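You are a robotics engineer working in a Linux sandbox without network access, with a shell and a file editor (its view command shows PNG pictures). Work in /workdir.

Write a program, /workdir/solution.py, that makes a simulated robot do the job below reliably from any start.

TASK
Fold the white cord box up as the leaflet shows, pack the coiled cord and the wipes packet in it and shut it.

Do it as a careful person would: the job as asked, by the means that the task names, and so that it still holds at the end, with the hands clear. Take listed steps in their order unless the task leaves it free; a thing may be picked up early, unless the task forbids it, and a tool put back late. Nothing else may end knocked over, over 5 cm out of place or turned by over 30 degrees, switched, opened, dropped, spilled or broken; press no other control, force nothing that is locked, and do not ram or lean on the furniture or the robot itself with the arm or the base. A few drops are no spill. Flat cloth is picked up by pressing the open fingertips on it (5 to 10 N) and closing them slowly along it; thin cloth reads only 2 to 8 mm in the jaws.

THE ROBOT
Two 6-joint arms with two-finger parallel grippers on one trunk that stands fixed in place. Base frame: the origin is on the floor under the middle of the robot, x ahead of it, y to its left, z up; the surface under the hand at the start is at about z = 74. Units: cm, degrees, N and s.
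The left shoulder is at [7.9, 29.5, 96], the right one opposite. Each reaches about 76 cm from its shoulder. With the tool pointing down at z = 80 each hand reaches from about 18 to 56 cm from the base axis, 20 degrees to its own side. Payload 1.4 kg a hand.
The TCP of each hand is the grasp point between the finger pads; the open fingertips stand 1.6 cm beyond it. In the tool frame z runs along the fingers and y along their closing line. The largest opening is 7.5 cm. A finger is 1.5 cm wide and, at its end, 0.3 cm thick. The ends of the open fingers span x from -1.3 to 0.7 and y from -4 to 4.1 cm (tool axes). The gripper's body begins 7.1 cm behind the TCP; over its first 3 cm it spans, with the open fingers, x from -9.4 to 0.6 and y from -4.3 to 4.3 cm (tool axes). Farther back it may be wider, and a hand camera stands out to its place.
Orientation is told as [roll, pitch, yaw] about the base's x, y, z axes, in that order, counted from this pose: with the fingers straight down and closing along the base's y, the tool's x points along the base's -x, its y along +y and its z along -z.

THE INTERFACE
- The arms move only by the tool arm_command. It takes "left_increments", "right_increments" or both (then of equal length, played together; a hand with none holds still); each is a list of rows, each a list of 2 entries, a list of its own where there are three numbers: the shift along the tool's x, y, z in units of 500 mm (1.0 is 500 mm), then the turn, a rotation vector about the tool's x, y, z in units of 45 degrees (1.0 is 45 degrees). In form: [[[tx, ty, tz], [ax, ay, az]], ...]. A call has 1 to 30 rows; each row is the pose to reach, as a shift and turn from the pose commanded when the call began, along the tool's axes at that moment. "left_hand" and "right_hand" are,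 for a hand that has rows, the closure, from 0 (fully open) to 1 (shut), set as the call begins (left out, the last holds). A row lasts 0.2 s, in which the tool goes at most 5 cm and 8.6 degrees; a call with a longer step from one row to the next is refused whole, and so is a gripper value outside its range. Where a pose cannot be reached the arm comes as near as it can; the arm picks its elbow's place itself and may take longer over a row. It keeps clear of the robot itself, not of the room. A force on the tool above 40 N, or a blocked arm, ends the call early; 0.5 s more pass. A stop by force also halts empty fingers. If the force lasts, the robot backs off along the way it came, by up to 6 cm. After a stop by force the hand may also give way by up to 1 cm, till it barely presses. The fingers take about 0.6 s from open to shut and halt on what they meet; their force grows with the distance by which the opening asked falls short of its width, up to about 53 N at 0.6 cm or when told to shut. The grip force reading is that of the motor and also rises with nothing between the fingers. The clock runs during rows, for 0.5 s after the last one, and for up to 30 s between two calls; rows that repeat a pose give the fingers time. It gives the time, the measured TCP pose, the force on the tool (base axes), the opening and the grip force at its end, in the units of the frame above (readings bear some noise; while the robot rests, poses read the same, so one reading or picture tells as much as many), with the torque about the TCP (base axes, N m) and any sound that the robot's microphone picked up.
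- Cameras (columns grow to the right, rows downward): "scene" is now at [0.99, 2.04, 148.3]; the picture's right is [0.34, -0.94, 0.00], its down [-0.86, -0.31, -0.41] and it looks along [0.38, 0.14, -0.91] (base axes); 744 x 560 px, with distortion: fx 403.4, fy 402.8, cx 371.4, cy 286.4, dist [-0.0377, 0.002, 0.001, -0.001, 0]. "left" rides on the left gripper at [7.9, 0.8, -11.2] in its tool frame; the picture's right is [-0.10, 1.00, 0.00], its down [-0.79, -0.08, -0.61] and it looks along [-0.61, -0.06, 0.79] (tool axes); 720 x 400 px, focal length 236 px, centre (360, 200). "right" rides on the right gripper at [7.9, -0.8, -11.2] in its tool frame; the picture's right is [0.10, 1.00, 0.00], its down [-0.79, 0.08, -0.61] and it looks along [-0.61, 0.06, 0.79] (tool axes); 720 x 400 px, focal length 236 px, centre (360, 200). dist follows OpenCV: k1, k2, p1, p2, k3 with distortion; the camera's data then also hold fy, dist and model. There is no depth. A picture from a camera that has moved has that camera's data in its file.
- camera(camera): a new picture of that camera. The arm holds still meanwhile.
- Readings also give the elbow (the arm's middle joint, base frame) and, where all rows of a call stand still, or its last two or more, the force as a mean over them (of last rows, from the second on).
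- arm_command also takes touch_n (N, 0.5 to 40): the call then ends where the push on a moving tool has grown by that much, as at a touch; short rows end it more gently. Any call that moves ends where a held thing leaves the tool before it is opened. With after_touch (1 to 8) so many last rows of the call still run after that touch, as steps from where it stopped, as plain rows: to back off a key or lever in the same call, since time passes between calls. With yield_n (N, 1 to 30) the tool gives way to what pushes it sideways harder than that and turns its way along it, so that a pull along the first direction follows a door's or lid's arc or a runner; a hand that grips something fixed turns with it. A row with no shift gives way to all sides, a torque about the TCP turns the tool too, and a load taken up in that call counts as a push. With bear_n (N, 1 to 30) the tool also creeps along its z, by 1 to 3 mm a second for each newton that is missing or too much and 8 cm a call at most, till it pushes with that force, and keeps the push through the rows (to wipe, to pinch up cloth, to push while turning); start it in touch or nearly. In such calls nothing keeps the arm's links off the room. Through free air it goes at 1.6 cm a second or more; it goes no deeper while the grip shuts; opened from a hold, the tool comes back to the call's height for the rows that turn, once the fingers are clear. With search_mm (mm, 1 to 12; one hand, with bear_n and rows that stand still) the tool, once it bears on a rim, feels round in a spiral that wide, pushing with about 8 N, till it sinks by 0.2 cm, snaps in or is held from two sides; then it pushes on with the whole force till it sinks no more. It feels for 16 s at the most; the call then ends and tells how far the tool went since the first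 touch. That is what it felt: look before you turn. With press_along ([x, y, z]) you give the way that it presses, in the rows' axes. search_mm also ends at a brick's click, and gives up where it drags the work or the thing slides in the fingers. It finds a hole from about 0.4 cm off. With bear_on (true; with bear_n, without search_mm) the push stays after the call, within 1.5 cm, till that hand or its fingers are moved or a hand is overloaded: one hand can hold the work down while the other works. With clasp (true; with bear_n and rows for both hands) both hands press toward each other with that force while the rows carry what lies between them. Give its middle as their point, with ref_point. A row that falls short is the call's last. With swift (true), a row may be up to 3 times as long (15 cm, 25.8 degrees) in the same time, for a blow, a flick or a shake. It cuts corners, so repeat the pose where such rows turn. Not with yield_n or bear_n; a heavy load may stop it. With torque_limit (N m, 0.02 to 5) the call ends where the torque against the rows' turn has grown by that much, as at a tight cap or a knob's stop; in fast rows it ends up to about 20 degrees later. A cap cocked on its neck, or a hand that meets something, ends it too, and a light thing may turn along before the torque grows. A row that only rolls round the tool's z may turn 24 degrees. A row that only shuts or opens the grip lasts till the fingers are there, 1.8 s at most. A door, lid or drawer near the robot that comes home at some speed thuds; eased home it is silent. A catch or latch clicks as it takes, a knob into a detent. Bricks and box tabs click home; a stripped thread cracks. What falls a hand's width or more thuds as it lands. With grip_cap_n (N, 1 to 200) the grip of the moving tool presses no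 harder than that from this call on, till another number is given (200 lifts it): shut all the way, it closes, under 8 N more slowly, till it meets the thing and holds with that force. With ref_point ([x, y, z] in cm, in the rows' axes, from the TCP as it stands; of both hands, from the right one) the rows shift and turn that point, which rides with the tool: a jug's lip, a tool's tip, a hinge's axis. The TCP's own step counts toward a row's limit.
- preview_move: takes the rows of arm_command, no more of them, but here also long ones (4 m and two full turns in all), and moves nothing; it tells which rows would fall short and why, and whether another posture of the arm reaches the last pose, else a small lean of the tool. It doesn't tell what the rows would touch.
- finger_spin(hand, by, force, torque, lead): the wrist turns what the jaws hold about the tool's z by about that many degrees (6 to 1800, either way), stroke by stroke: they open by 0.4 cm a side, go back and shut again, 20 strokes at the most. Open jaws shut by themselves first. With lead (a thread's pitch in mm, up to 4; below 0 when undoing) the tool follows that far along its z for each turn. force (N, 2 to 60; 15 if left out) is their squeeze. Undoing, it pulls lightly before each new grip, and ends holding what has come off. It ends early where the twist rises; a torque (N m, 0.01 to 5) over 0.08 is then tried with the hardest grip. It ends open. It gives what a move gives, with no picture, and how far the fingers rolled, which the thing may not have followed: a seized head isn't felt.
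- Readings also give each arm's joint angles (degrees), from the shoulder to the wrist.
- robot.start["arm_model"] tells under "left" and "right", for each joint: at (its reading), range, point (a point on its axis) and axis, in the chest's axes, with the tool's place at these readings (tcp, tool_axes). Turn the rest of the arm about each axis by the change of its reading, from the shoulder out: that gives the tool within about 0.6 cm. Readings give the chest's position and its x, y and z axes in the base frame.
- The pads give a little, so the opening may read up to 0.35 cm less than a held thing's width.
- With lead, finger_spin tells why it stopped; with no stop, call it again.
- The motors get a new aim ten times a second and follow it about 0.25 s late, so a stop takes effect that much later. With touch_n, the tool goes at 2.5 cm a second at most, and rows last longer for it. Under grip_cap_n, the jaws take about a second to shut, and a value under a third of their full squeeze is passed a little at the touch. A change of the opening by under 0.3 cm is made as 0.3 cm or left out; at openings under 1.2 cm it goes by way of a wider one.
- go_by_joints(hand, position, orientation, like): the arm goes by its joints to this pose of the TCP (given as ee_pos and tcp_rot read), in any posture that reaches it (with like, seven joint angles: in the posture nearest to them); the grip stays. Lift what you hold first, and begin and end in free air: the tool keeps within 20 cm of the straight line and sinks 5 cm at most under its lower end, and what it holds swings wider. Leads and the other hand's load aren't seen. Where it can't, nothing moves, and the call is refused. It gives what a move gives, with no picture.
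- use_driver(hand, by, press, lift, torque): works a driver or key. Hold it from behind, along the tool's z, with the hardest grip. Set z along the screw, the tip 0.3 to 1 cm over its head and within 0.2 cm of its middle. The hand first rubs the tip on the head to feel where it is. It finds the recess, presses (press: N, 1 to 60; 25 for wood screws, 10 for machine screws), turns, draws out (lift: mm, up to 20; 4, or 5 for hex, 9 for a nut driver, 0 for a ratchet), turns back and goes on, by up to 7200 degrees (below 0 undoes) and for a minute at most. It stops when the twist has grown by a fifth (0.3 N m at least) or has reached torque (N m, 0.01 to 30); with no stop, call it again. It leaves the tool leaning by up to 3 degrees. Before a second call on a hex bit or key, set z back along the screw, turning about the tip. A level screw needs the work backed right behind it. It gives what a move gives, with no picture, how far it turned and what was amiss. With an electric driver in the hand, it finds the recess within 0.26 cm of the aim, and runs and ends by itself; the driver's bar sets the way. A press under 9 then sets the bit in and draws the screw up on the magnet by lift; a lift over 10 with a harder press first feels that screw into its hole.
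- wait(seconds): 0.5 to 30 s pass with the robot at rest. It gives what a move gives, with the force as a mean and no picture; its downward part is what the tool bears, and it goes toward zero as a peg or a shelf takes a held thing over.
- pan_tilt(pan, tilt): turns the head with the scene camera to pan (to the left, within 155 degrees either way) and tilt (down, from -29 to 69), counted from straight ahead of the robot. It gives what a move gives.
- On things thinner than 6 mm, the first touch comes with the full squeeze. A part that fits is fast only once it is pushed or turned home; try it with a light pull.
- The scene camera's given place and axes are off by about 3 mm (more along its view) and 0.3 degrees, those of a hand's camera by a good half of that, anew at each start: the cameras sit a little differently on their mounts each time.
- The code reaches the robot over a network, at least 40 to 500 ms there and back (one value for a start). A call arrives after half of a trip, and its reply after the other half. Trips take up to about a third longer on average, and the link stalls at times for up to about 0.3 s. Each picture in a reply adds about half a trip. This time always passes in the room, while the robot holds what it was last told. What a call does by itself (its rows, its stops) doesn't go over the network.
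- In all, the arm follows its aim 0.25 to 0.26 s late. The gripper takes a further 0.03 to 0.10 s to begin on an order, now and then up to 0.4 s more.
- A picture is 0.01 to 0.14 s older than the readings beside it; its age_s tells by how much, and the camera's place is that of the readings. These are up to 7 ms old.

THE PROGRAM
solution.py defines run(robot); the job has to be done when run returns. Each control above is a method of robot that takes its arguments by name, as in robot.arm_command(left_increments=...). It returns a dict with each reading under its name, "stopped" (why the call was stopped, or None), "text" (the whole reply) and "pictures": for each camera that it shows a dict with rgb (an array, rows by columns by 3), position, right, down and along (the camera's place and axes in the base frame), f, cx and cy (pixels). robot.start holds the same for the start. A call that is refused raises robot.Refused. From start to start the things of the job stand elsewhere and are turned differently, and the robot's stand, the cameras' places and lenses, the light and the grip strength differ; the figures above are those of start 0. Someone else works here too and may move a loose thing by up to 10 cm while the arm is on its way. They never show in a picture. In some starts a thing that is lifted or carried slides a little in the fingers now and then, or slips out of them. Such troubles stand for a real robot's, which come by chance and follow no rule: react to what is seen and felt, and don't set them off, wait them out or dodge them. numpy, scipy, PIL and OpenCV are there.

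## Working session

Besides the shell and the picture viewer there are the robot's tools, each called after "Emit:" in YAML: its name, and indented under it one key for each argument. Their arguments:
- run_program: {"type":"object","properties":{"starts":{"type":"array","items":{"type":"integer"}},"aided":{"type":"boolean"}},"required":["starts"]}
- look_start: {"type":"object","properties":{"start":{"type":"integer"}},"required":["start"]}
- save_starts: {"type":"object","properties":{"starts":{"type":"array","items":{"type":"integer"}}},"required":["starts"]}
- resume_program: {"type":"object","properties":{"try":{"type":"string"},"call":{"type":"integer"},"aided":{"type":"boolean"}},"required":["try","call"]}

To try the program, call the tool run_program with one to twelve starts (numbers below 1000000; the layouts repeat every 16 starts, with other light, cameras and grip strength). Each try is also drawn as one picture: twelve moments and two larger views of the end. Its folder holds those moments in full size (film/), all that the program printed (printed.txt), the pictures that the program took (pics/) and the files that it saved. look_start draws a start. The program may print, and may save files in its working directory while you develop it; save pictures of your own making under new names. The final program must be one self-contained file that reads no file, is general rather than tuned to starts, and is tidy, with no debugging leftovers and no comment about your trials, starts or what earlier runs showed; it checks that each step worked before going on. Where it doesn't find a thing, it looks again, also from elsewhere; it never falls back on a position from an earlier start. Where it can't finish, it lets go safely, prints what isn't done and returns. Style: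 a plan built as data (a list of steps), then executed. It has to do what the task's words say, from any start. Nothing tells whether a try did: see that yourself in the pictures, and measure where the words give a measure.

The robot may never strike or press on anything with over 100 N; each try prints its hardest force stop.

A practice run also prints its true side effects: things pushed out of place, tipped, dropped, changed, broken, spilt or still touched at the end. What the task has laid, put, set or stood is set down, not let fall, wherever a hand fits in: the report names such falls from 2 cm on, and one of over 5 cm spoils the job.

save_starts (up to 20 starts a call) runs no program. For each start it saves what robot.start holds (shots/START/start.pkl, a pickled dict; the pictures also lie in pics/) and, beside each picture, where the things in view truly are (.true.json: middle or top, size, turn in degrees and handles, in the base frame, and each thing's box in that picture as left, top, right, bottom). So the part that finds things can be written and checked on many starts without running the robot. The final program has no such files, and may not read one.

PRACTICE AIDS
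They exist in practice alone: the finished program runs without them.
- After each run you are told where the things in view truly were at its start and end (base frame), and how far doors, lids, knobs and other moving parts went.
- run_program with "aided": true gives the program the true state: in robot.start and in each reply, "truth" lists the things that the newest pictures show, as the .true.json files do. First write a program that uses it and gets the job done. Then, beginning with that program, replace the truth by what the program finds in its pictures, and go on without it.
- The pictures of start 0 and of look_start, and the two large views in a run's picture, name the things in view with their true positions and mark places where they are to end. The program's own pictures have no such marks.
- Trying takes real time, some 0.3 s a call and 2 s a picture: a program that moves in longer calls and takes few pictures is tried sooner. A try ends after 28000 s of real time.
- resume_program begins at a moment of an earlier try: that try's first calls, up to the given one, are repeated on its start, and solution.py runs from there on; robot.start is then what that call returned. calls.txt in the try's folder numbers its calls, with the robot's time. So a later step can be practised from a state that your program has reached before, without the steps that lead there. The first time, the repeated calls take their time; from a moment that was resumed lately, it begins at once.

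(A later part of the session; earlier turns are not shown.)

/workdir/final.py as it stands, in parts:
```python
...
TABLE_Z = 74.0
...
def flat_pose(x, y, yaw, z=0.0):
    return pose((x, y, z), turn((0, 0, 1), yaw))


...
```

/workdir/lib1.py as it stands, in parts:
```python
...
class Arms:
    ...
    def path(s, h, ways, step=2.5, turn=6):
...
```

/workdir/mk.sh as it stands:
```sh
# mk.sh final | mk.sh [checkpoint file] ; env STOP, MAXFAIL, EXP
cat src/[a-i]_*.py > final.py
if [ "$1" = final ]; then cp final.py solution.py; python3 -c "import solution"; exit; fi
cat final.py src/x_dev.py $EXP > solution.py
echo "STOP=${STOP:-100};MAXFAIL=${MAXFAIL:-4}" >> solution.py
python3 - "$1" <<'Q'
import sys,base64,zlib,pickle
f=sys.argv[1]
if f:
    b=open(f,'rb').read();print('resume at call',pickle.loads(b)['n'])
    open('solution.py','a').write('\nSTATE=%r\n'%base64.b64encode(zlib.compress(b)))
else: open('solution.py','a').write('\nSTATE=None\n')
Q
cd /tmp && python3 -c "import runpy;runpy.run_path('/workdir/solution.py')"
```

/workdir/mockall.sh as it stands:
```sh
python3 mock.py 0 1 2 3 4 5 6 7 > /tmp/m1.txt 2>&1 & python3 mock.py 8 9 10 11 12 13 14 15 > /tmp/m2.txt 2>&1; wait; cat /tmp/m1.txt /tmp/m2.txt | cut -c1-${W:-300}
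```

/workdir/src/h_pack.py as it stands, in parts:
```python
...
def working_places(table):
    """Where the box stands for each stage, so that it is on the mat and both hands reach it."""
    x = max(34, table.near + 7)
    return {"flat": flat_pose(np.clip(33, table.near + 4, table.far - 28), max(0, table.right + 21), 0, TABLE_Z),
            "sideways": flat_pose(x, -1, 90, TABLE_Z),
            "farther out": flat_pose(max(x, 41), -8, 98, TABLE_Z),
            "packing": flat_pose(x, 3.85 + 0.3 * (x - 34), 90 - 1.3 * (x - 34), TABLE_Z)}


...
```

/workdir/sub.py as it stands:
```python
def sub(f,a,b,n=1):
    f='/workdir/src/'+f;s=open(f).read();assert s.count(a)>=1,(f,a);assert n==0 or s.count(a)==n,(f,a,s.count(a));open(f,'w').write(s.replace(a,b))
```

```bash
cd /workdir; cat src/f_job.py; cat src/g_fold.py
```

```text
# ---------------------------------------------------------------- moving about the box
# Spots are written for the left hand, in a frame at the box whose first axis points away from the robot;
# for the right hand they are mirrored.

OTHER = {"left": "right", "right": "left"}
ASIDE = {side: pose((30, 35 * SIGN[side], 100), DOWN) for side in HANDS}
HEAD_TURNS = ((3, 60), (20, 65), (-14, 65))
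FAR_CORNER = (-0.6, -0.17, 0)               # of the shut fingertips, in tool axes
NO_PUSH = (0, 0, 0)
ELBOW_BENT = 40                             # degrees; a straighter arm is hard to steer


def lean(roll=0, pitch=0, yaw=0):
    """Fingers down, then yawed, pitched (below 0: pointing ahead) and rolled (below 0: pointing inward)."""
    return turn((1, 0, 0), roll) @ turn((0, 1, 0), pitch) @ turn((0, 0, 1), yaw) @ DOWN


def mirror(side):
    return np.diag([1.0, SIGN[side], 1.0, 1.0])


def back(distance):
    """In tool axes, a step back along the fingers."""
    return pose((0, 0, -distance))


def tip_height(tool):
    return apply(tool, (0, 0, TIP))[2] - TABLE_Z


def polar(radius, degrees):
    return radius * np.array([np.cos(np.radians(degrees)), np.sin(np.radians(degrees))])


def steps(first, last, spacing):
    return np.linspace(first, last, int(np.ceil(abs(last - first) / spacing)) + 1)


def expect(condition, otherwise):
    if not condition:
        raise Failure(otherwise)


class Hands:
    """Keeps track of the box, and moves the hands about it."""

    def __init__(self, robot):
        self.rig = Rig(robot)
        self.box = None
        self.angles = {}                    # of the folds made so far
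        self.guesses = []                   # other angles that the step in hand may have left
        self.view = None

    def locate(self):
        """Find the box near where it was, else anywhere, else with the head turned."""
        for head in HEAD_TURNS:
            self.view = view = self.rig.scene_view(head)
            shapes = [{**self.angles, **guess} for guess in [{}] + self.guesses]
            if self.box is None:
                found = search_box(view, {}, (38, 5), range(-180, 180, 6))
            else:
                yaws = heading(self.box) + np.arange(-90, 91, 6)
                found = (best_of(track_box(view, self.box, shape) for shape in shapes)
                         or best_of(search_box(view, shape, self.box[:2, 3], yaws) for shape in shapes))
            if found:
                _, self.box, self.angles = found
                return
        raise Failure("the box is not to be seen")

    def measure(self, name):
        """The angle of a fold in the last picture."""
        self.angles[name] = scan_fold(self.view, self.box, self.angles, name)
        return self.angles[name]

    def confirm(self, name, low, high):
        """With the hands aside, see that a fold rests between two angles."""
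        self.aside()
        self.locate()
        angle = self.angles.get(name, 0)
        expect(low <= angle <= high or low <= self.measure(name) <= high, "the %s rests at %.0f degrees" % (name, angle))

    @property
    def frame(self):
        return self.box @ flat_pose(0, 0, -90 if "left back ear" in self.angles and heading(self.box) > 45 else 0)

    def spot(self, side, tip, rotation, push=NO_PUSH, offset=(0, 0, 0)):
        frame = self.frame @ mirror(side)
        return Spot(frame @ finger_pose(tip, rotation, offset) @ mirror(side), frame[:3, :3] @ push)

    def grip_at(self, side, tip, rotation):
        """The same, as a tool pose in the box frame."""
        return inverse(self.box) @ self.spot(side, tip, rotation).pose

    def go(self, side, *way, **options):
        """way: (tip, rotation[, push[, offset]]) for each spot."""
        self.rig.move({side: [self.spot(side, *spot) for spot in way]}, **options)

    def follow(self, side, tools, **options):
        self.rig.move({side: [Spot(tool) for tool in tools]}, **options)

    def reachable(self, side, *tools):
        arm = self.rig.arms[side]
        return all(miss < 0.1 and q[2] > ELBOW_BENT and arm.clearance(q) > self.rig.berth
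                   for q, miss in (arm.joints_for(tool, arm.aim) for tool in tools))

    def leant(self, side, tool, most):
        """The pose, leant about the fingertips toward the shoulder or away from the stand till it is in reach; or None."""
        tip = apply(tool, (0, 0, TIP))
        axes = np.cross(tip - self.rig.arms[side].points[0], (0, 0, 1)), (0, 1, 0)
        tools = (hinge_pose(tip, axis, angle) @ tool for angle in np.arange(0, most + 1, 2) for axis in axes)
        return next((tool for tool in tools if self.reachable(side, tool)), None)

    def within_reach(self, side, tool):
        leant = self.leant(side, tool, 40)
        expect(leant is not None, "the %s arm cannot reach %s" % (side, np.round(tool[:3, 3])))
        return leant

    def first_reachable(self, side, angles, tools):
        """The first of these angles for which the hand can reach all of tools(angle)."""
        angle = next((angle for angle in angles if self.reachable(side, *tools(angle))), None)
        expect(angle is not None, "the %s arm cannot follow the fold" % side)
        return angle

    def ease(self, side):
        if self.rig.arms[side].push.any():
            self.follow(side, [self.rig.target[side]])

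    def retreat(self, side, tools):
        """Stop pushing, and go by these poses as far as the arm reaches."""
        self.ease(side)
        tools = list(takewhile(lambda tool: tool is not None, (self.leant(side, tool, 40) for tool in tools)))
        if tools:
            self.follow(side, tools, step=2)

    def rise(self, side, height=8):
        """Go straight up till the fingertips are this high over the table."""
        tool = self.rig.target[side]
        self.retreat(side, [up(lift) @ tool for lift in steps(0, max(0, height - tip_height(tool)), 2)[1:]])

    def withdraw(self, side, distance):
        """Draw the fingers back along themselves."""
        self.retreat(side, [self.rig.target[side] @ back(length) for length in steps(0, distance, 2)[1:]])

    def free_height(self, side):
        """At which the fingertips pass over all that lies between the box and the hand's place aside."""
        return 19 if side == "left" and self.angles.get("back wall", 0) > 15 else 8

    def come_over(self, side, tool, **options):
        """Come from aside till the hand is some way above this pose."""
        heights = max(self.free_height(side), tip_height(tool) + 7), tip_height(tool) + 7
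        tools = [self.within_reach(side, up(height - tip_height(tool)) @ tool) for height in heights]
        self.follow(side, tools, step=3, swing=8, **options)

    def aside(self, *sides):
        """Take these hands, or both, out of the way and out of the picture."""
        sides = [side for side in sides or HANDS if not np.allclose(self.rig.target[side], ASIDE[side])]
        for side in sides:
            self.rise(side, self.free_height(side))
        if sides:
            self.rig.move({side: [Spot(ASIDE[side])] for side in sides}, step=4, swing=8)

    def approach(self, ways, opening):
        """Go by poses in the box frame, one list a hand, and see that the box has not been moved meanwhile."""
        self.rig.move({side: [Spot(self.within_reach(side, self.box @ tool)) for tool in way] for side, way in ways.items()},
                      {side: opening for side in ways}, step=4, swing=8)
        before = self.box
        self.locate()
        expect(close_to(before, self.box, 1.5, 5), "the box has been moved")

    def hold(self, side, u, v, rotation, force, inward=0):
        """Press the card to the table with the shut fingertips, and see where the box is then."""
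        self.approach({side: [up(7.7) @ self.grip_at(side, (u, v, 0.3), rotation)]}, 0)
        self.hold_at_once(side, u, v, rotation, force, inward)

    def hold_at_once(self, side, u, v, rotation, force, inward=0):
        """The same without a look beforehand, for a box that lies aslant on the other hand's fingertips."""
        spot = self.spot(side, (u, v, 0.3), rotation, (0, -inward, -force))
        tool = self.within_reach(side, spot.pose)
        self.rise(side)
        self.follow(side, [self.within_reach(side, up(height) @ tool) for height in (7.7, 1.7)], grips={side: 0})
        self.rig.move({side: [Spot(up(-0.1) @ tool), Spot(tool, (0, 0, -force)), Spot(tool, spot.push)]}, step=0.5)
        self.locate()

    def take_wall(self, side, grip, opening, force):
        """Come down on a standing wall and pinch it. grip: the tool's pose in the box frame."""
        self.approach({side: [up(6) @ grip]}, opening)
        self.follow(side, [self.box @ grip])
        self.rig.settle(side)
        self.rig.grip(side, 0, grip_cap_n=force)
        self.check_pinch(side, "wall")

    def check_pinch(self, side, name):
        expect(0.08 < self.rig.arms[side].width < 1.5, "the %s is not between the fingers" % name)


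# ---------------------------------------------------------------- folding

SIDE_UPRIGHT = 86                           # degrees, of a side while it is pinched
CREASING = 12                               # seconds for which a fold is held, so that it takes a set
ROLLED = {"left side": 89, "right side": 89, "front wall": 89, "wall top": 82, "inner wall": 97}
ROLL = ("front wall", "wall top", "inner wall")
LID = ("back wall", "lid", "lid flap")


class Folder(Hands):
    """The leaflet's steps. Card springs back, so each fold is taken well past its final angle."""

    def fold_side(self, side):
        name, other = side + " side", OTHER[side]
        self.guesses = [{name: 0}, {name: 40}, {name: 80}]
        if self.angles.get(name, 0) < 25:
            self.hold(other, *((4.0, 7.9, lean(), 13, 3) if other + " side" in self.angles else (4.5, 12.8, lean(-10), 14)))
            self.pry_side(side)
            self.hold_at_once(other, 0, 2, lean(-20), 20)
        else:
            self.hold(other, 0, 2, lean(-20), 20)
            self.go(side, ((0, 16, 8), lean(-30)), ((0, 15, 1.2), lean(-55)), grips={side: 0})

        def at(angle, force):
            v, w = polar(3.3, angle) + polar(0.45, angle - 90)
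            return (0, 8.42 + v, max(0.15 + w, 0.3)), lean(-55 + angle / 15), (0, *polar(force, angle + 90))
        self.go(side, *[at(angle, 5) for angle in steps(15, 145, 10)], step=0.6)
        self.rig.wait(CREASING)
        self.go(side, *[at(angle, 0) for angle in steps(135, 55, 10)], step=0.8)
        self.confirm(name, 66, 96)

    def pry_side(self, side):
        """Lift the side's cut edge by friction, and turn a fingertip in under it."""
        u, v, push, slant = 4.0, 13.1, (0, -8, 0), turn((0, 0, 1), -20)

        def corner(tip, rotation, push=NO_PUSH):
            return tip, rotation, push, FAR_CORNER
        self.go(side, corner((u, v + 1.5, 7), slant @ DOWN), corner((u, v + 1, 2), slant @ DOWN), grips={side: 0})
        self.rig.settle(side)
        self.go(side, corner((u, v + 0.6, 0), slant @ DOWN, (0, 0, -2)), corner((u, v, 0), slant @ DOWN, (0, -8, -2)),
                corner((u, v, 2), slant @ DOWN, push), step=0.4)
        self.go(side, *[corner((u, v, 2), rotation, push) for rotation in (
            slant @ lean(0, -30), slant @ lean(-36, -30), lean(-36, -30), lean(-50, -30))], swing=3)
        self.go(side, corner((u - 2, v - 0.5, 1.8), lean(-56, -25), (0, -6, 0)),
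                corner((u - 5, v - 1.5, 1.3), lean(-60, -10), (0, -4, 0)),
                ((0, v - 2.3, 1.0), lean(-60), (0, -3, 0)), ((1, v - 2.3, 1.0), lean(-60)), step=0.4, swing=3)

    def fold_ear(self, wall, end):
        name, ahead, outward = "%s %s ear" % (wall, end), 1 if end == "back" else -1, SIGN[wall]
        side, flipped = wall if end == "back" else "right", name == "right front ear"

        def at(angle, hand_angle=0):
            """The tool pose that pinches the ear from above. Flipped, the fingers' sloping edges face its hinge."""
            hand_angle = max(angle, hand_angle)
            axes, panel = (self.box @ panel_poses({wall + " side": SIDE_UPRIGHT, name: a})[name] for a in (hand_angle, angle))
            radial, upward = ahead * axes[:3, 0], outward * axes[:3, 1]
            tilt = 5 if flipped else np.interp(hand_angle, (100, 160), (0, 15))
            rotation = np.c_[-radial, np.cross(upward, radial), -upward] @ turn((0, 1, 0), tilt) @ turn((0, 0, 1), 180 * flipped)
            return finger_pose(apply(panel, (ahead * 10.1, outward * (10.7 if flipped else 10.1), CARD / 2)), rotation)
        now = self.measure(name) if name in self.angles else 0
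        self.hold(OTHER[side], *((16, 6.5, lean(-25)) if end == "back" else (0, 15, lean(-20))), 16)
        first = self.first_reachable(side, now + np.arange(0, 60, 3), lambda a: (up(6) @ at(now, a), at(now, a), at(a)))
        self.follow(side, [self.within_reach(side, up(6) @ at(60)), up(6) @ at(now, first)], grips={side: 5}, step=4, swing=8)
        self.follow(side, [at(now, first)])
        self.rig.settle(side)
        self.follow(side, [at(first)], grips={side: 0}, step=0.4, rest=3, grip_cap_n=200)
        self.rig.grip(side, 0)
        self.angles[name] = now
        self.check_pinch(side, name)
        self.follow(side, [at(angle) for angle in steps(first, 120, 8)])
        last = self.first_reachable(side, range(165, 120, -3), lambda a: [at(a)])
        self.follow(side, [at(angle) for angle in steps(120, last, 8)], rest=10)
        self.check_pinch(side, name)
        self.follow(side, [at(angle) for angle in steps(last, 93 if end == "back" else 84, 8)])
        self.rig.grip(side, 2.5)
        self.angles[name] = 91
        self.confirm(name, 78, 102)

    def side_grip(self, u, flipped=False):
        """The tool's pose, in the box frame, that pinches the standing right side."""
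        panel = panel_poses({"right side": SIDE_UPRIGHT})["right side"]
        along, upward = panel[:3, 0], -panel[:3, 1]
        rotation = np.c_[-along, np.cross(upward, along), -upward] @ turn((0, 0, 1), 180 * flipped) @ turn((0, 1, 0), -15)
        return finger_pose(apply(panel, (u, -10.4, CARD / 2)), rotation)

    def front_grip(self, height=2.0):
        """The same for the rolled front wall."""
        return finger_pose((-5.95, 0, height), lean(0, 0, -90))

    def reach_under_front(self):
        """Tip the tray by its far side, so that a fingertip can slip under the flat front wall."""
        self.go("right", ((2, 19, 8), lean(-30)), ((2, 19, 2.5), lean(-52)), grips={"right": 0})
        grip = self.side_grip(2.0, flipped=True)
        self.take_wall("left", grip, 3.5, 200)
        tilts = [self.box @ hinge_pose(np.array([0, 8.42, 0]), (1, 0, 0), -angle) @ grip for angle in steps(0, 16, 4)]
        self.follow("left", [self.within_reach("left", tilt) for tilt in tilts])
        self.go("right", ((2, 17, 1.0), lean(-52)), ((2, 14, 1.0), lean(-52)), step=1.0)
        self.follow("left", [self.within_reach("left", tilt) for tilt in tilts[:0:-1]])
        self.rig.grip("left", 3)

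    def roll_front_wall(self):
        """Ends with the right hand's fingers astride the rolled wall."""
        side = "right"

        def rising(angle):
            y, w = polar(8.6, angle) + polar(0.4, angle - 90)
            return (0, 6.27 + y, 0.15 + w), lean(np.interp(angle, (15, 60, 85), (-50, -32, -5))), (0, *polar(2, angle + 90))

        def rolling(*angles):
            """The leading fingertip on the inner wall, and an opening at which the other one clears the front wall."""
            u, _, w = apply(panel_poses(dict(zip(ROLL, angles)))["inner wall"], (-15.1, 0, -0.1))
            opening = 6.75 + u if angles[2] > 20 else 5.8
            return self.spot(side, (0, -u, w - 0.3 * min(1, angles[2] / 12)), lean(-3), NO_PUSH, (0, -opening / 2 - 0.1, 0)).pose, opening

        def press(limit, *states):
            for state in states:
                self.rig.press_to(side, *rolling(*state), limit=limit, within=0.3)
        if self.angles.get("front wall", 0) < 25:
            self.reach_under_front()
            self.hold_at_once("left", -1.5, 0.2, lean(-32), 20)
            expect(self.measure("front wall") > 3, "the fingertip is not under the front wall")
            self.go(side, *[rising(angle) for angle in steps(15, 83, 8)], step=0.8)
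            self.rig.move({side: [Spot(rolling(82, 5, 5)[0], self.rig.arms[side].push)]}, {side: 5.8}, step=0.8)
            press(10, (92, 15, 10), (93, 30, 12))
        else:
            self.hold("left", -1.5, 0.2, lean(-32), 20)
            self.go(side, ((0, 17, 12), lean(-3)), ((0, 17, 7.3), lean(-3)), grips={side: 5.8})
        press(10, (94, 44, 12), (94, 58, 12))
        # The wall pushes the ears in and wedges between them. Drawing it out frees them, and creases its top.
        for _ in range(3):
            press(10, (86, 72, 12), (76, 84, 12), (66, 94, 12), (56, 104, 12))
            self.rig.wait(CREASING)
            self.follow(side, [rolling(*state)[0] for state in ((58, 85, 8), (62, 58, 3), (72, 56, 3), (80, 56, 3))], step=0.6)
            press(18, (83, 66, 8), (83, 80, 12), (84, 92, 14), (86, 92, 26), (87, 92, 40), (88, 92, 54), (88, 92, 66))
            self.rig.wait(2)
            if self.rig.tip_error(side)[2] < 0.8:
                break
        expect(self.rig.tip_error(side)[2] < 0.8, "the inner wall does not go down")
        self.ease(side)
        self.withdraw("left", 8)
        self.aside("left")
        for opening in (2.1, 1.4):
            self.rig.press_to(side, self.spot(side, (0, 6.45 - opening / 2, 1.7), lean()).pose, opening, limit=6, within=0.3)

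    def click_tabs(self):
        """Stroke down the rolled wall in a light pinch, which draws its tabs over their slots and into them."""
        side, high, low = "right", self.box @ self.front_grip(2.0), self.box @ self.front_grip(1.1)
        for _ in range(8):
            self.follow(side, [high])
            if self.rig.grip(side, 0, grip_cap_n=10) > 1:
                self.rig.grip(side, 0, grip_cap_n=200)
            self.rig.move({side: [Spot(high, (0, 0, -8)), Spot(low, (0, 0, -18))]}, {side: 0}, step=0.3, rest=2, grip_cap_n=10)
            self.ease(side)
            self.rig.grip(side, 2, grip_cap_n=200)
            if self.rig.clicks >= 2:
                break
        self.rig.grip(side, 4)
        expect(self.rig.clicks >= 2, "the tabs have not clicked")

    def close_front(self):
        self.guesses = [dict(zip(ROLL, angles)) for angles in ((0, 0, 0), (10, 5, 4), (50, 0, 0), (56, 30, 2), (56, 58, 2))] + [ROLLED]
        if self.rig.clicks < 2:
            if self.angles.get("front wall", 0) < 83:
                self.roll_front_wall()
            else:
                self.take_wall("right", self.front_grip(), 4, 10)
            self.click_tabs()
        self.angles.update(ROLLED)
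        self.aside()

    def push_ear_in(self, wall):
        """A back ear that stands out over the back wall's crease would jam the wall."""
        side, x, rotation = "left", -4 * SIGN[wall], lean(-20, 0, 40)
        self.hold("right", -1.5, -0.8, lean(-28), 20)
        self.go(side, ((x, 9, 8), rotation), ((x, 9, 2), rotation), grips={side: 0})
        self.go(side, ((x, 3.3, 2), rotation), step=0.6, rest=5)
        self.go(side, ((x, 8, 2), rotation), step=0.6)
        self.angles[wall + " back ear"] = 88
        self.aside()
        self.locate()

    def raise_lid(self):
        side, grip = "left", self.front_grip()
        self.guesses = [{"back wall": angle, "lid": 0} for angle in (0, 20, 32, 44)] + [{"back wall": 5, "lid": 4}]
        for wall in HANDS * 2:
            if self.angles[wall + " back ear"] < 83 and self.angles.get("back wall", 0) < 10:
                self.push_ear_in(wall)
        self.go(side, ((0, 30, 8), lean(-30)), ((0, 29, 2.5), lean(-50)), grips={side: 0})
        if self.angles.get("back wall", 0) < 10:
            self.take_wall("right", grip, 4, 20)
            tilts = [self.box @ hinge_pose(np.array([-6.4, 0, 0]), (0, 1, 0), -angle) @ grip for angle in steps(0, 10, 3)]
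            self.follow("right", tilts)
            self.go(side, ((0, 27, 1.0), lean(-50)), ((0, 24, 1.0), lean(-50)), step=1.0)
            self.follow("right", tilts[:0:-1])
            self.rig.grip("right", 3.5, grip_cap_n=200)
        self.hold_at_once("right", -1.5, -1, lean(-20), 20)

        def rising(angle, force):
            y, w = polar(17.6, angle) + polar(0.4, angle - 90)
            return (0, 6.23 + y, 0.15 + w), lean(np.interp(angle, (10, 60, 95), (-50, -45, -35))), (0, *polar(force, angle + 90))
        self.go(side, *[rising(angle, 1.5) for angle in steps(8, 97, 5)], step=1.2)
        self.rig.wait(CREASING)
        self.go(side, *[rising(angle, 0) for angle in steps(92, 38, 5)], step=1.2)
        self.go(side, ((0, 26, 12), lean(-45)))
        self.confirm("back wall", 33, 60)

    def fold_wing(self, wall):
        side, name, outward = "left", wall + " lid wing", SIGN[wall]
        now = self.measure(name) if name in self.angles else 0
        self.hold("right", -1.5, -0.8, lean(-28), 20)
        rest, lid = self.angles["back wall"], self.angles.get("lid", 0)

        def at(angle, back_wall=65, hand_angle=0):
            """The tool pose that pinches the wing from the lid's free edge."""
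            hand_angle = max(angle, hand_angle)
            axes, panel = (self.box @ panel_poses({"back wall": back_wall, "lid": lid, name: a})[name] for a in (hand_angle, angle))
            radial, upward = outward * axes[:3, 1], axes[:3, 0]
            rotation = np.c_[-radial, np.cross(upward, radial), -upward] @ turn((0, 1, 0), np.interp(hand_angle, (100, 160), (0, 12)))
            return finger_pose(apply(panel, (18.6, outward * 10.4, CARD / 2)), rotation)
        first = self.first_reachable(side, now + np.arange(0, 60, 3),
                                     lambda a: (at(now, rest, a) @ back(7), at(now, rest, a), at(a, rest)))
        self.follow(side, [at(now, rest, 70) @ back(9), at(now, rest, first) @ back(7)], grips={side: 6.5})
        for distance in (4, 2, 0):
            self.follow(side, [at(now, rest, first) @ back(distance)], step=1)
            self.rig.settle(side, within=0.3)
        self.follow(side, [at(first, rest)], grips={side: 0}, step=0.4, rest=3, grip_cap_n=200)
        self.rig.grip(side, 0)
        self.angles[name] = now
        self.check_pinch(side, name)
        self.follow(side, [at(angle, np.interp(angle, (first, max(first, 90)), (rest, 65))) for angle in steps(first, 120, 8)])
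        last = self.first_reachable(side, range(156, 120, -3), lambda a: [at(a)])
        self.follow(side, [at(angle) for angle in steps(120, last, 8)])
        self.rig.wait(CREASING)
        self.check_pinch(side, name)
        self.follow(side, [at(angle, np.interp(angle, (90, last), (rest, 65))) for angle in steps(last, 90, 8)])
        self.rig.grip(side, 3)
        self.withdraw(side, 8)
        self.angles[name] = 88
        self.confirm(name, 82, 104)

    def fold_flap(self):
        """The flap is creased only lightly: its spring against the front wall is what keeps the lid shut."""
        side, name = "left", "lid flap"
        self.hold("right", -1.5, -0.8, lean(-28), 20)
        rest, now = self.angles["back wall"], self.angles.get(name, 0)

        def at(angle, back_wall):
            panel = self.box @ panel_poses({"back wall": back_wall, name: angle})[name]
            upward, across = panel[:3, 0], panel[:3, 1]
            return finger_pose(apply(panel, (23.9, 0, CARD / 2)), np.c_[across, np.cross(across, upward), -upward])
        self.follow(side, [self.within_reach(side, at(30, rest) @ back(8)), at(now, rest) @ back(5), at(now, rest)], grips={side: 5})
        self.rig.settle(side)
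        self.rig.grip(side, 0, grip_cap_n=200)
        self.check_pinch(side, name)
        self.angles[name] = 30
        lowered = self.first_reachable(side, range(26, 8, -2), lambda back_wall: [at(102, back_wall + 2)])
        self.follow(side, [at(40, 40), at(80, 32), at(102, lowered)], step=1, swing=4, rest=5)
        self.check_pinch(side, name)
        self.follow(side, [at(80, 32), at(58, rest)], step=1, swing=4)
        self.rig.grip(side, 3)
        self.withdraw(side, 5)
        self.angles[name] = 55
        self.confirm("back wall", 30, 60)

    def tuck_flap(self):
        """Bring the lid down between the open fingers, which bend the flap in behind the front wall."""
        side = "left"
        self.approach({"right": [self.grip_at("right", (-3.5, 7, 9), lean(-58))]}, 0)
        self.go("right", ((-3.5, 5.85, 6), lean(-58)))
        self.rig.settle("right", within=0.15)
        self.go("right", ((-3.5, 5.85, 5.1), lean(-58)), ((-3.5, 5.85, 5.1), lean(-58), (0, 0, -8)), step=0.4)
        rest = np.array([self.angles.get(name, 0) for name in LID])

        def at(angles, on_flap=3.1, on_lid=2.9, gap=-0.35):
            """The pose and the opening that put a fingertip this far from the flap's crease on either side of it."""
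            poses = panel_poses(dict(zip(LID, np.maximum(angles, rest))))
            leading = apply(poses["lid flap"], (22.5 + on_flap, 0, -gap))
            across = apply(poses["lid"], (22.5 - on_lid, 0, 0)) - leading
            roll, opening = max(-50, np.degrees(np.arctan2(across[2], across[0]))), np.linalg.norm(across)
            return self.spot(side, (0, leading[0], leading[2]), lean(roll), NO_PUSH, (0, -opening / 2, 0)).pose, opening

        def lowering(angle, roll, opening):
            """The trailing fingertip on the lid, and the leading one over the front wall."""
            u, _, w = apply(panel_poses({"back wall": 87, "lid": angle})["lid"], (17.3, 0, 0))
            return self.spot(side, (0, u, w), lean(roll), NO_PUSH, (0, opening / 2, 0)).pose, opening
        self.follow(side, [at(rest, 1.6, gap=gap)[0] for gap in (2.2, 1)], grips={side: 4.2})
        self.rig.settle(side, within=0.3)
        self.follow(side, [at((angle, 0, 0), 1.6)[0] for angle in steps(rest[0], 76, 8)], step=0.8)
        for state in (((88, 7, 58), 1.6), ((90, 16, 62), 1.7), ((90, 18, 70),), ((90, 20, 86),), ((90, 26, 100),), ((90, 36, 104),),
                      ((90, 48, 106), 3.1, 3.2), ((89, 56, 110), 3.1, 3.5), ((88, 64, 112), 3.1, 4.1),
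                      ((87, 70, 112), 3.1, 4.7), ((87, 75, 108), 3.1, 5.4)):
            self.rig.press_to(side, *at(*state), limit=10, within=0.25)
        for state in ((79, 9, 5.8), (84, 2, 6.2), (89, -5, 6.6)):
            self.rig.press_to(side, *lowering(*state), limit=12, within=0.25)
        self.withdraw("right", 8)
        self.aside("right")
        self.aside()
        self.locate()
        expect(self.angles["back wall"] + self.angles["lid"] > 160, "the flap has not gone in")

    def shut_lid(self):
        side = "left"
        self.guesses = [dict(zip(LID, angles)) for angles in ((88, 93, 86), (87, 87, 90), (86, 81, 93), *product((45, 55), (0, 20, 45), (60,)))]
        if self.angles["back wall"] + self.angles.get("lid", 0) < 150:
            self.tuck_flap()
        self.go(side, ((0, -2.5, 9), lean(-10)), grips={side: 0})
        self.rig.settle(side)
        for height in (6.5, 5.6, 4.8):
            self.rig.press_to(side, self.spot(side, (0, -2.8, height), lean(-10)).pose, 0, limit=12, within=0.15)
        self.rig.wait(CREASING)
        self.aside()
        self.rig.wait(3)
        self.locate()
        expect(self.angles["back wall"] + self.angles["lid"] > 174, "the lid stands open")
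```

```bash
cd /workdir; cat > /tmp/e1.py <<'E'
import sys; sys.path.insert(0,'/workdir')
from sub import sub
sub('h_pack.py','flat_pose(max(x, 41), -8, 98, TABLE_Z)','flat_pose(max(x, 43.5), -8, 97, TABLE_Z)')
E
python3 /tmp/e1.py; bash mk.sh; bash mockall.sh 2>&1 | tail -60
```

```text
0 430 3355 6s c->[37 42] w->[ 53 -18] carry->[33  0] 0 w->[ 54 -19] c->[37  4] w->[29  4] {3: 0.6} Y {3: 49, 19: 41}
1 418 3256 4s c->[47 42] w->[ 53 -27] carry->[33  0] 0 c->[37  4] w->[29  4] {} Y {19: 41}
2 418 3265 4s c->[47 42] w->[ 53 -18] carry->[33  0] -0 c->[37  4] w->[29  4] {} Y {19: 41}
3 418 3234 4s c->[47 42] w->[ 53 -20] carry->[33  0] 0 c->[37  4] w->[29  4] {} Y {19: 41}
4 418 3251 4s c->[47 42] w->[ 53 -20] carry->[33  0] -0 c->[37  4] w->[29  4] {} Y {19: 41}
5 419 3243 4s c->[47 42] w->[ 53 -19] carry->[33  0] 0 c->[37  4] w->[29  4] {} Y {19: 41}
6 419 3279 4s c->[47 42] w->[ 54 -22] carry->[34  0] 0 c->[40  5] w->[32  5] {} Y {19: 42}
7 418 3242 4s c->[47 42] w->[ 53 -20] carry->[33  0] 0 c->[37  4] w->[29  4] {} Y {19: 41}
8 429 3311 4s c->[47 42] w->[ 52 -16] carry->[33  1] -0 w->[ 52 -22] c->[37  4] w->[29  4] {} Y {19: 41}
9 429 3322 4s c->[47 42] w->[ 52 -16] carry->[33  1] -0 w->[ 52 -22] c->[37  4] w->[29  4] {3: 0.6} Y {19: 41}
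10 418 3251 4s c->[47 42] w->[ 54 -26] carry->[33  0] -0 c->[37  4] w->[29  4] {} Y {19: 41}
11 418 3242 4s c->[47 42] w->[ 53 -22] carry->[33  0] 0 c->[37  4] w->[29  4] {} Y {0: 41, 19: 41}
12 418 3240 4s c->[47 42] w->[ 53 -21] carry->[33  0] -0 c->[37  4] w->[29  4] {} Y {19: 41}
13 410 3134 3s c->[47 42] w->[ 53 -22] c->[37  4] w->[29  4] {} Y {0: 45, 19: 41}
14 418 3244 4s c->[47 42] w->[ 53 -18] carry->[33  0] -0 c->[37  4] w->[29  4] {} Y {19: 41}
15 418 3240 4s c->[47 42] w->[ 53 -22] carry->[33  0] -0 c->[37  4] w->[29  4] {} Y {19: 41}
```

```bash
cd /workdir; cat src/e_rig.py; cat src/b_arm.py
```

```text
# ---------------------------------------------------------------- both arms and the cameras

def finger_pose(tip, rotation, offset=(0, 0, 0)):
    """Tool pose that puts the fingertips' middle (plus an offset in tool axes) at a point."""
    return pose(np.asarray(tip, float) - rotation @ (np.array([0, 0, TIP]) + offset), rotation)


class Spot:
    """A pose of the real fingers, and the force that they exert there."""

    def __init__(self, tool, push=(0, 0, 0)):
        self.pose = tool
        self.push = np.asarray(push, float)


class Rig:
    """Moves the real fingers to poses in the room, and takes pictures."""

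    def __init__(self, robot):
        self.robot = robot
        self.arms = {side: Arm(side, robot.start) for side in HANDS}
        self.target = {side: arm.true_pose() for side, arm in self.arms.items()}
        self.head = None
        self.camera_lift = 0.0
        self.clicks = 0
        self.berth = BERTH                  # grows while a step is tried again, if a hand has come too near
        self.carrying = False               # whether it matters when a held thing leaves the jaws

    def take(self, reply):
        for arm in self.arms.values():
            arm.read(reply)
        return self.listen(reply)

    def listen(self, reply):
        self.clicks += sum(line.count("click") for line in re.findall(r"heard.*", reply["text"]))
        return reply

    def wait(self, seconds):
        self.take(self.robot.wait(seconds=seconds))

    def start_over(self):
        """Aim from where the hands are, with no push."""
        for side, arm in self.arms.items():
            arm.aim, arm.lead, arm.push = arm.q.copy(), np.zeros(6), np.zeros(3)
            self.target[side] = arm.true_pose()

    def go_home(self, side, position):
        """Go by the joints to a place in free air, fingers down. This sets the commanded pose anew after a move fell short."""
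        self.take(self.robot.go_by_joints(hand=side, position=position.tolist(), orientation=[0, 0, 0], like=self.robot.start[side + "_joint angles"]))
        self.arms[side].command = pose(position, DOWN)
        self.start_over()

    def send(self, commands, grips=None, **options):
        """Play lists of nominal poses, one list a hand."""
        count = max(len(rows) for rows in commands.values())
        rows = {side: poses + poses[-1:] * (count - len(poses)) for side, poses in commands.items()}
        last = {side: self.arms[side].command for side in rows}
        fine = {side: [] for side in rows}
        for i in range(count):
            parts = {side: between(last[side], rows[side][i], 4.8, 8.2) for side in rows}
            for side, part in parts.items():
                fine[side] += part + part[-1:] * (max(map(len, parts.values())) - len(part))
                last[side] = rows[side][i]
        while any(fine.values()):
            call = dict(options)
            for side, poses in fine.items():
                rows = [inverse(self.arms[side].command) @ row for row in poses[:30]]
                call[side + "_increments"] = [[(row[:3, 3] / 50).tolist(), (to_rotvec(row[:3, :3]) / 45).tolist()] for row in rows]
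                if grips and side in grips:
                    call[side + "_hand"] = float(np.clip(1 - grips[side] / 7.5, 0, 1))
            reply = self.take(self.robot.arm_command(**call))
            for side, poses in fine.items():
                self.arms[side].command = poses[:30][-1]
            stopped = reply["stopped"] or next(iter(re.findall(r".*out of reach.*", reply["text"])), None)
            if not stopped:
                fine = {side: poses[30:] for side, poses in fine.items()}
                continue
            fine = {side: fine.get(side, [self.arms[side].command]) for side in (HANDS if reply["stopped"] else fine)}
            self.berth += 0.7 * ("robot's body" in stopped)
            for side in fine:
                self.arms[side].command = self.arms[side].reading
            if "left the tool" not in stopped or self.carrying:
                raise Failure("a move was cut short: " + stopped)
            row = int(re.search(r"row (\d+)", stopped).group(1))
            return self.send({side: poses[row - 1:] or poses[-1:] for side, poses in fine.items()}, grips, **options)

    def move(self, ways, grips=None, step=2.5, swing=6.0, rest=0, **options):
        """Take each hand through its list of spots. grips: opening in cm, set as the move begins."""
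        commands = {}
        for side, way in ways.items():
            arm, last = self.arms[side], self.target[side]
            path, pushes = [], [arm.push]
            for spot in way:
                part = between(last, spot.pose, step, swing)
                part += part[-1:] * (int(np.linalg.norm(spot.push - pushes[-1]) / 3) + 1 - len(part))
                path += part
                pushes += list(np.linspace(pushes[-1], spot.push, len(part) + 1)[1:])
                last = spot.pose
            commands[side] = arm.commands(path, pushes[1:])
            commands[side] += commands[side][-1:] * rest
            self.target[side] = last
        self.send(commands, grips, **options)

    def grip(self, side, opening, **options):
        """Open or shut the fingers, and wait till they have come to rest. Gives the opening reached."""
        arm = self.arms[side]
        for attempt in range(6):
            before = arm.width
            self.send({side: [arm.command] * 3}, {side: opening}, **options)
            if abs(arm.width - opening) < 0.35 or attempt and abs(arm.width - before) < 0.05:
                break
        return arm.width

    def settle(self, *sides, within=0.2):
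        """In free air, nudge the joints till the fingertips are at their target."""
        for _ in range(5):
            off = [side for side in sides if np.linalg.norm(self.tip_error(side)) > within]
            if not off:
                break
            self.send({side: [self.arms[side].correct()] * 2 for side in off})

    def press_to(self, side, tool, opening, limit, within=0.2):
        """Take the fingertips to a pose against the card's spring, pushing as hard as it takes, up to a limit."""
        arm = self.arms[side]
        self.move({side: [Spot(tool, arm.push)]}, {side: opening}, step=0.5)
        for _ in range(4):
            if np.linalg.norm(self.tip_error(side)) < within:
                break
            self.send({side: [arm.adapt(limit)] * 2})

    def tip_error(self, side):
        return apply(self.arms[side].true_pose(), (0, 0, TIP)) - apply(self.target[side], (0, 0, TIP))

    def scene_view(self, head):
        if head != self.head:
            self.take(self.robot.pan_tilt(pan=head[0], tilt=head[1]))
            self.wait(0.5)
            self.head = head
        view = View(self.listen(self.robot.camera(camera="scene"))["pictures"]["scene"])
        view.pose = up(self.camera_lift) @ view.pose
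        return view

    def hand_view(self, side):
        self.wait(0.5)
        arm, view = self.arms[side], View(self.listen(self.robot.camera(camera=side))["pictures"][side])
        view.pose = arm.seen_pose(arm.q, arm.play, arm.error) @ inverse(arm.reading) @ view.pose
        return view

    def sight(self, side, box, angles):
        """Learn where a hand really is from its picture of the card. Tells if the picture served."""
        arm, view = self.arms[side], self.hand_view(side)
        guess = arm.seen_pose(arm.q, arm.play, arm.error)
        mount, outline = inverse(guess) @ view.pose, Outline(box, angles, view.pose[:3, 3])
        points = outline.points(box, angles)
        points = points[:, view.inside(view.project(points[0])) & ~outline.ridge]
        ridge = np.zeros(points.shape[1], bool)

        def fit(start):
            def draw(x):
                return view.project(points, start @ small_pose(x) @ mount)
            x, covariance = fit_edges(view, draw, ridge, np.array([4, 4, 4, 1, 1, 1.0]), (30, 20, 10, 5, 3, 2, 2))
            return *support(view, draw(x), ridge), start @ small_pose(x), covariance
        if len(ridge) < 60:
            return False
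        starts = product((0, -4, 4), (0, -4, 4), *[(0,)] * 4) if len(arm.sightings) < 2 else [np.zeros(6)]
        borne, belied, seen, covariance = max((fit(guess @ small_pose(start)) for start in starts), key=lambda f: f[0] - f[1])
        if borne < max(50, 8 * belied, 0.4 * len(ridge)):
            return False
        covariance = 4 * covariance + np.diag([0.12, 0.12, 0.12, 0.05, 0.05, 0.05]) ** 2
        arm.sightings.append((arm.q, arm.play, seen, np.linalg.cholesky(np.linalg.inv(covariance)).T))
        arm.learn()
        return True

# ---------------------------------------------------------------- one arm

JOINTS = [0, 1, 3, 4, 5, 6]                 # the readings' joints that really move
FRICTION = np.array([0.40, 1.25, 0.85, 0.70, 0.62, 0.65])   # degrees a joint trails its command
STIFFNESS = np.array([80.0, 80.0, 80.0, 10.0, 10.0, 10.0])  # N m a radian
TRAIL_BIAS = np.array([0.0, 0.0, -0.2, 0.0, 0.0, 0.0])
# Prior spread of: joint offsets (6), base turn and shift (6), tool turn and shift (6), backlash (6)
ERROR_SPREAD = np.array([2, 3, 3, 3, 3, 3, .7, 1.2, .7, 1.5, 1, 1, 1.5, .5, 2, .25, .25, .25, .25, .05, .05, .1, .1, .15])
STAND = (14.4, 85.0)                        # x of the front and z of the top of the robot's own stand
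BERTH = 1.0                                 # how far the hands are to stay from it
HAND_BALLS = np.array([(8.3, 0, -12.7, 3.2), (-2, 2.2, -4.4, 5.4), (-2, -2.2, -4.4, 5.4), (-8.2, 0, -9.5, 5.5)])    # x, y, z, radius


class Arm:
    """Kinematics of one arm, and the learned difference between its readings and its true pose."""

    def __init__(self, side, start):
        model = start["arm_model"][side]
        chest = pose(start["chest position"], np.array(start["chest axes"], float).T)
        self.side = side
        self.zero = np.array(model["at"], float)[JOINTS]
        self.limits = np.array(model["range"], float)[JOINTS]
        self.points = apply(chest, np.array(model["point"])[JOINTS])
        self.axes = np.array(model["axis"], float)[JOINTS] @ chest[:3, :3].T
        self.axes /= np.linalg.norm(self.axes, axis=1)[:, None]
        self.home = chest @ pose(model["tcp"], Rotation.from_matrix(np.array(model["tool_axes"]).T).as_matrix())
        self.cross = np.array([[[0, -z, y], [z, 0, -x], [-y, x, 0]] for x, y, z in self.axes])
        self.cross2 = self.cross @ self.cross
        self.error = np.zeros(len(ERROR_SPREAD))
        self.sightings = []
        self.play = np.zeros(6)             # the side, -1 to 1, from which each joint came
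        self.lead = np.zeros(6)             # how far each joint's command is ahead of its aim
        self.push = np.zeros(3)             # the force that the fingertips are to exert
        self.q = None
        self.read(start)
        self.command = self.reading
        self.aim = self.sent = self.q.copy()

    def read(self, reply):
        self.reading = pose(reply[self.side + "_ee_pos"], rpy(*reply[self.side + "_tcp_rot"]))
        q = self.solve(self.reading, np.array(reply[self.side + "_joint angles"], float)[JOINTS], margin=-9)[0]
        self.moved = np.zeros(6) if self.q is None else q - self.q
        self.play = np.clip(self.play + self.moved / 0.3, -1, 1)
        self.q = q
        self.width = reply[self.side + "_gripper_width"]
        self.force = np.array(reply[self.side + "_ft_force"], float)

    def chain(self, q):
        """The nominal tool pose, and each joint's point and axis."""
        angles = np.radians(q - self.zero)
        turns = np.eye(3) + np.sin(angles)[:, None, None] * self.cross + (1 - np.cos(angles))[:, None, None] * self.cross2
        rotation, shift, points, axes = np.eye(3), np.zeros(3), [], []
        for point, axis, step in zip(self.points, self.axes, turns):
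            points.append(rotation @ point + shift)
            axes.append(rotation @ axis)
            rotation = rotation @ step
            shift = points[-1] - rotation @ point
        return pose(shift, rotation) @ self.home, np.array(points), np.array(axes)

    def solve(self, target, seed, margin=2.5):
        """Joint angles for a nominal pose, and by how much (cm) they miss it."""
        q = np.array(seed, float)
        for _ in range(40):
            tool, points, axes = self.chain(q)
            gap = np.r_[target[:3, 3] - tool[:3, 3], 0.2 * to_rotvec(target[:3, :3] @ tool[:3, :3].T)]
            if np.linalg.norm(gap) < 2e-3:
                break
            jacobian = np.r_[np.radians(np.cross(axes, tool[:3, 3] - points).T), 0.2 * axes.T]
            step = np.linalg.solve(jacobian.T @ jacobian + 1e-4 * np.eye(6), jacobian.T @ gap)
            moved = np.clip(q + step * min(1, 25 / np.abs(step).max()), self.limits[:, 0] + margin, self.limits[:, 1] - margin)
            if np.abs(moved - q).max() < 1e-3:
                break
            q = moved
        return q, np.linalg.norm(gap)

    def base_error(self, error):
        return pose(self.points[0]) @ small_pose(error[6:12]) @ pose(-self.points[0])

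    def seen_pose(self, q, play, error):
        return self.base_error(error) @ self.chain(q + error[:6] - error[18:] * play)[0] @ small_pose(error[12:18])

    def true_pose(self):
        return self.seen_pose(self.q, self.play, self.error)

    def joints_for(self, target, seed):
        """Joint readings at which the real fingers are at the target (backlash aside), and the miss."""
        nominal = inverse(self.base_error(self.error)) @ target @ inverse(small_pose(self.error[12:18]))
        offset = self.error[:6]
        self.limits += offset[:, None]
        q, miss = self.solve(nominal, seed + offset)
        self.limits -= offset[:, None]
        return q - offset, miss

    def clearance(self, q):
        """How far the hand stays from the robot's stand."""
        centres = apply(self.chain(q)[0], HAND_BALLS[:, :3])[:, ::2]
        return (np.linalg.norm(np.maximum(centres - STAND, 0), axis=1) - HAND_BALLS[:, 3]).min()

    def learn(self):
        """Fit the error model to all sightings: (joints, play, seen tool pose, weight matrix)."""
        def misfit(x):
            error = x * ERROR_SPREAD
            rows = [x]
            for q, play, seen, weight in self.sightings:
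                gap = inverse(seen) @ self.seen_pose(q, play, error)
                rows.append(weight @ np.r_[to_rotvec(gap[:3, :3]), gap[:3, 3]])
            return np.concatenate(rows)
        fit = least_squares(misfit, self.error / ERROR_SPREAD, loss="soft_l1", f_scale=2.0, max_nfev=12)
        self.error = fit.x * ERROR_SPREAD

    def commands(self, path, pushes):
        """Nominal poses to command so that the real fingers follow the path and push, soft joints and all."""
        out = []
        for target, self.push in zip(path, pushes):
            q, miss = self.joints_for(target, self.aim)
            if miss > 0.25:
                raise Failure("the %s arm cannot reach %s" % (self.side, np.round(target[:3, 3], 1)))
            self.lead = np.clip(self.lead + (q - self.aim) * FRICTION / 0.15, -FRICTION, FRICTION)
            self.aim = q
            out.append(self.command_now())
        return out

    def give(self):
        """Degrees that each joint gives way for each newton at the fingertips."""
        tool, points, axes = self.chain(self.aim)
        return np.degrees(np.cross(axes, apply(tool, (0, 0, TIP)) - points) / 100 / STIFFNESS[:, None])

    def command_now(self):
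        self.sent = self.aim + self.lead + self.error[18:] * np.clip(self.lead / FRICTION, -1, 1) + self.give() @ self.push
        return self.chain(np.clip(self.sent + TRAIL_BIAS, self.limits[:, 0] + 0.7, self.limits[:, 1] - 0.7))[0]

    def tip_stiffness(self):
        """Force at the fingertips for each cm that they are pushed aside."""
        tool, points, axes = self.chain(self.aim)
        levers = np.cross(axes, apply(tool, (0, 0, TIP)) - points)
        return np.linalg.inv(levers.T @ (levers / STIFFNESS[:, None]) / 100)

    def adapt(self, limit):
        """Tell the load on the fingertips from the joints' friction, and aim anew with it."""
        give, ahead = self.give(), self.sent - self.q
        load = np.clip(give @ self.push, ahead - FRICTION, ahead + FRICTION)
        load = np.where(self.moved * np.sign(self.lead) > 0.1, ahead - np.sign(self.lead) * FRICTION, load)
        push = np.linalg.lstsq(give / FRICTION[:, None], load / FRICTION, rcond=None)[0]
        rest = np.clip(load - give @ push, -FRICTION, FRICTION)
        self.push = np.minimum(push * min(1, limit / (np.linalg.norm(push) + 1e-9)), (limit, limit, 2))
        gap = self.aim + self.error[18:] * self.play - self.q
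        self.lead = np.sign(np.where(np.abs(gap) > 0.06, gap, self.lead)) * FRICTION + 0.9 * rest
        return self.command_now()

    def correct(self):
        """The next command that takes the joints from where they stick to their aim."""
        gap = self.aim + self.error[18:] * self.play - self.q
        for j in range(6):
            if abs(gap[j]) > 0.06:
                same_way = gap[j] * self.lead[j] > 0
                self.lead[j] = self.lead[j] + gap[j] if same_way else np.sign(gap[j]) * FRICTION[j] * 0.95
        self.lead = np.clip(self.lead, -2.5 * FRICTION, 2.5 * FRICTION)
        return self.command_now()
```

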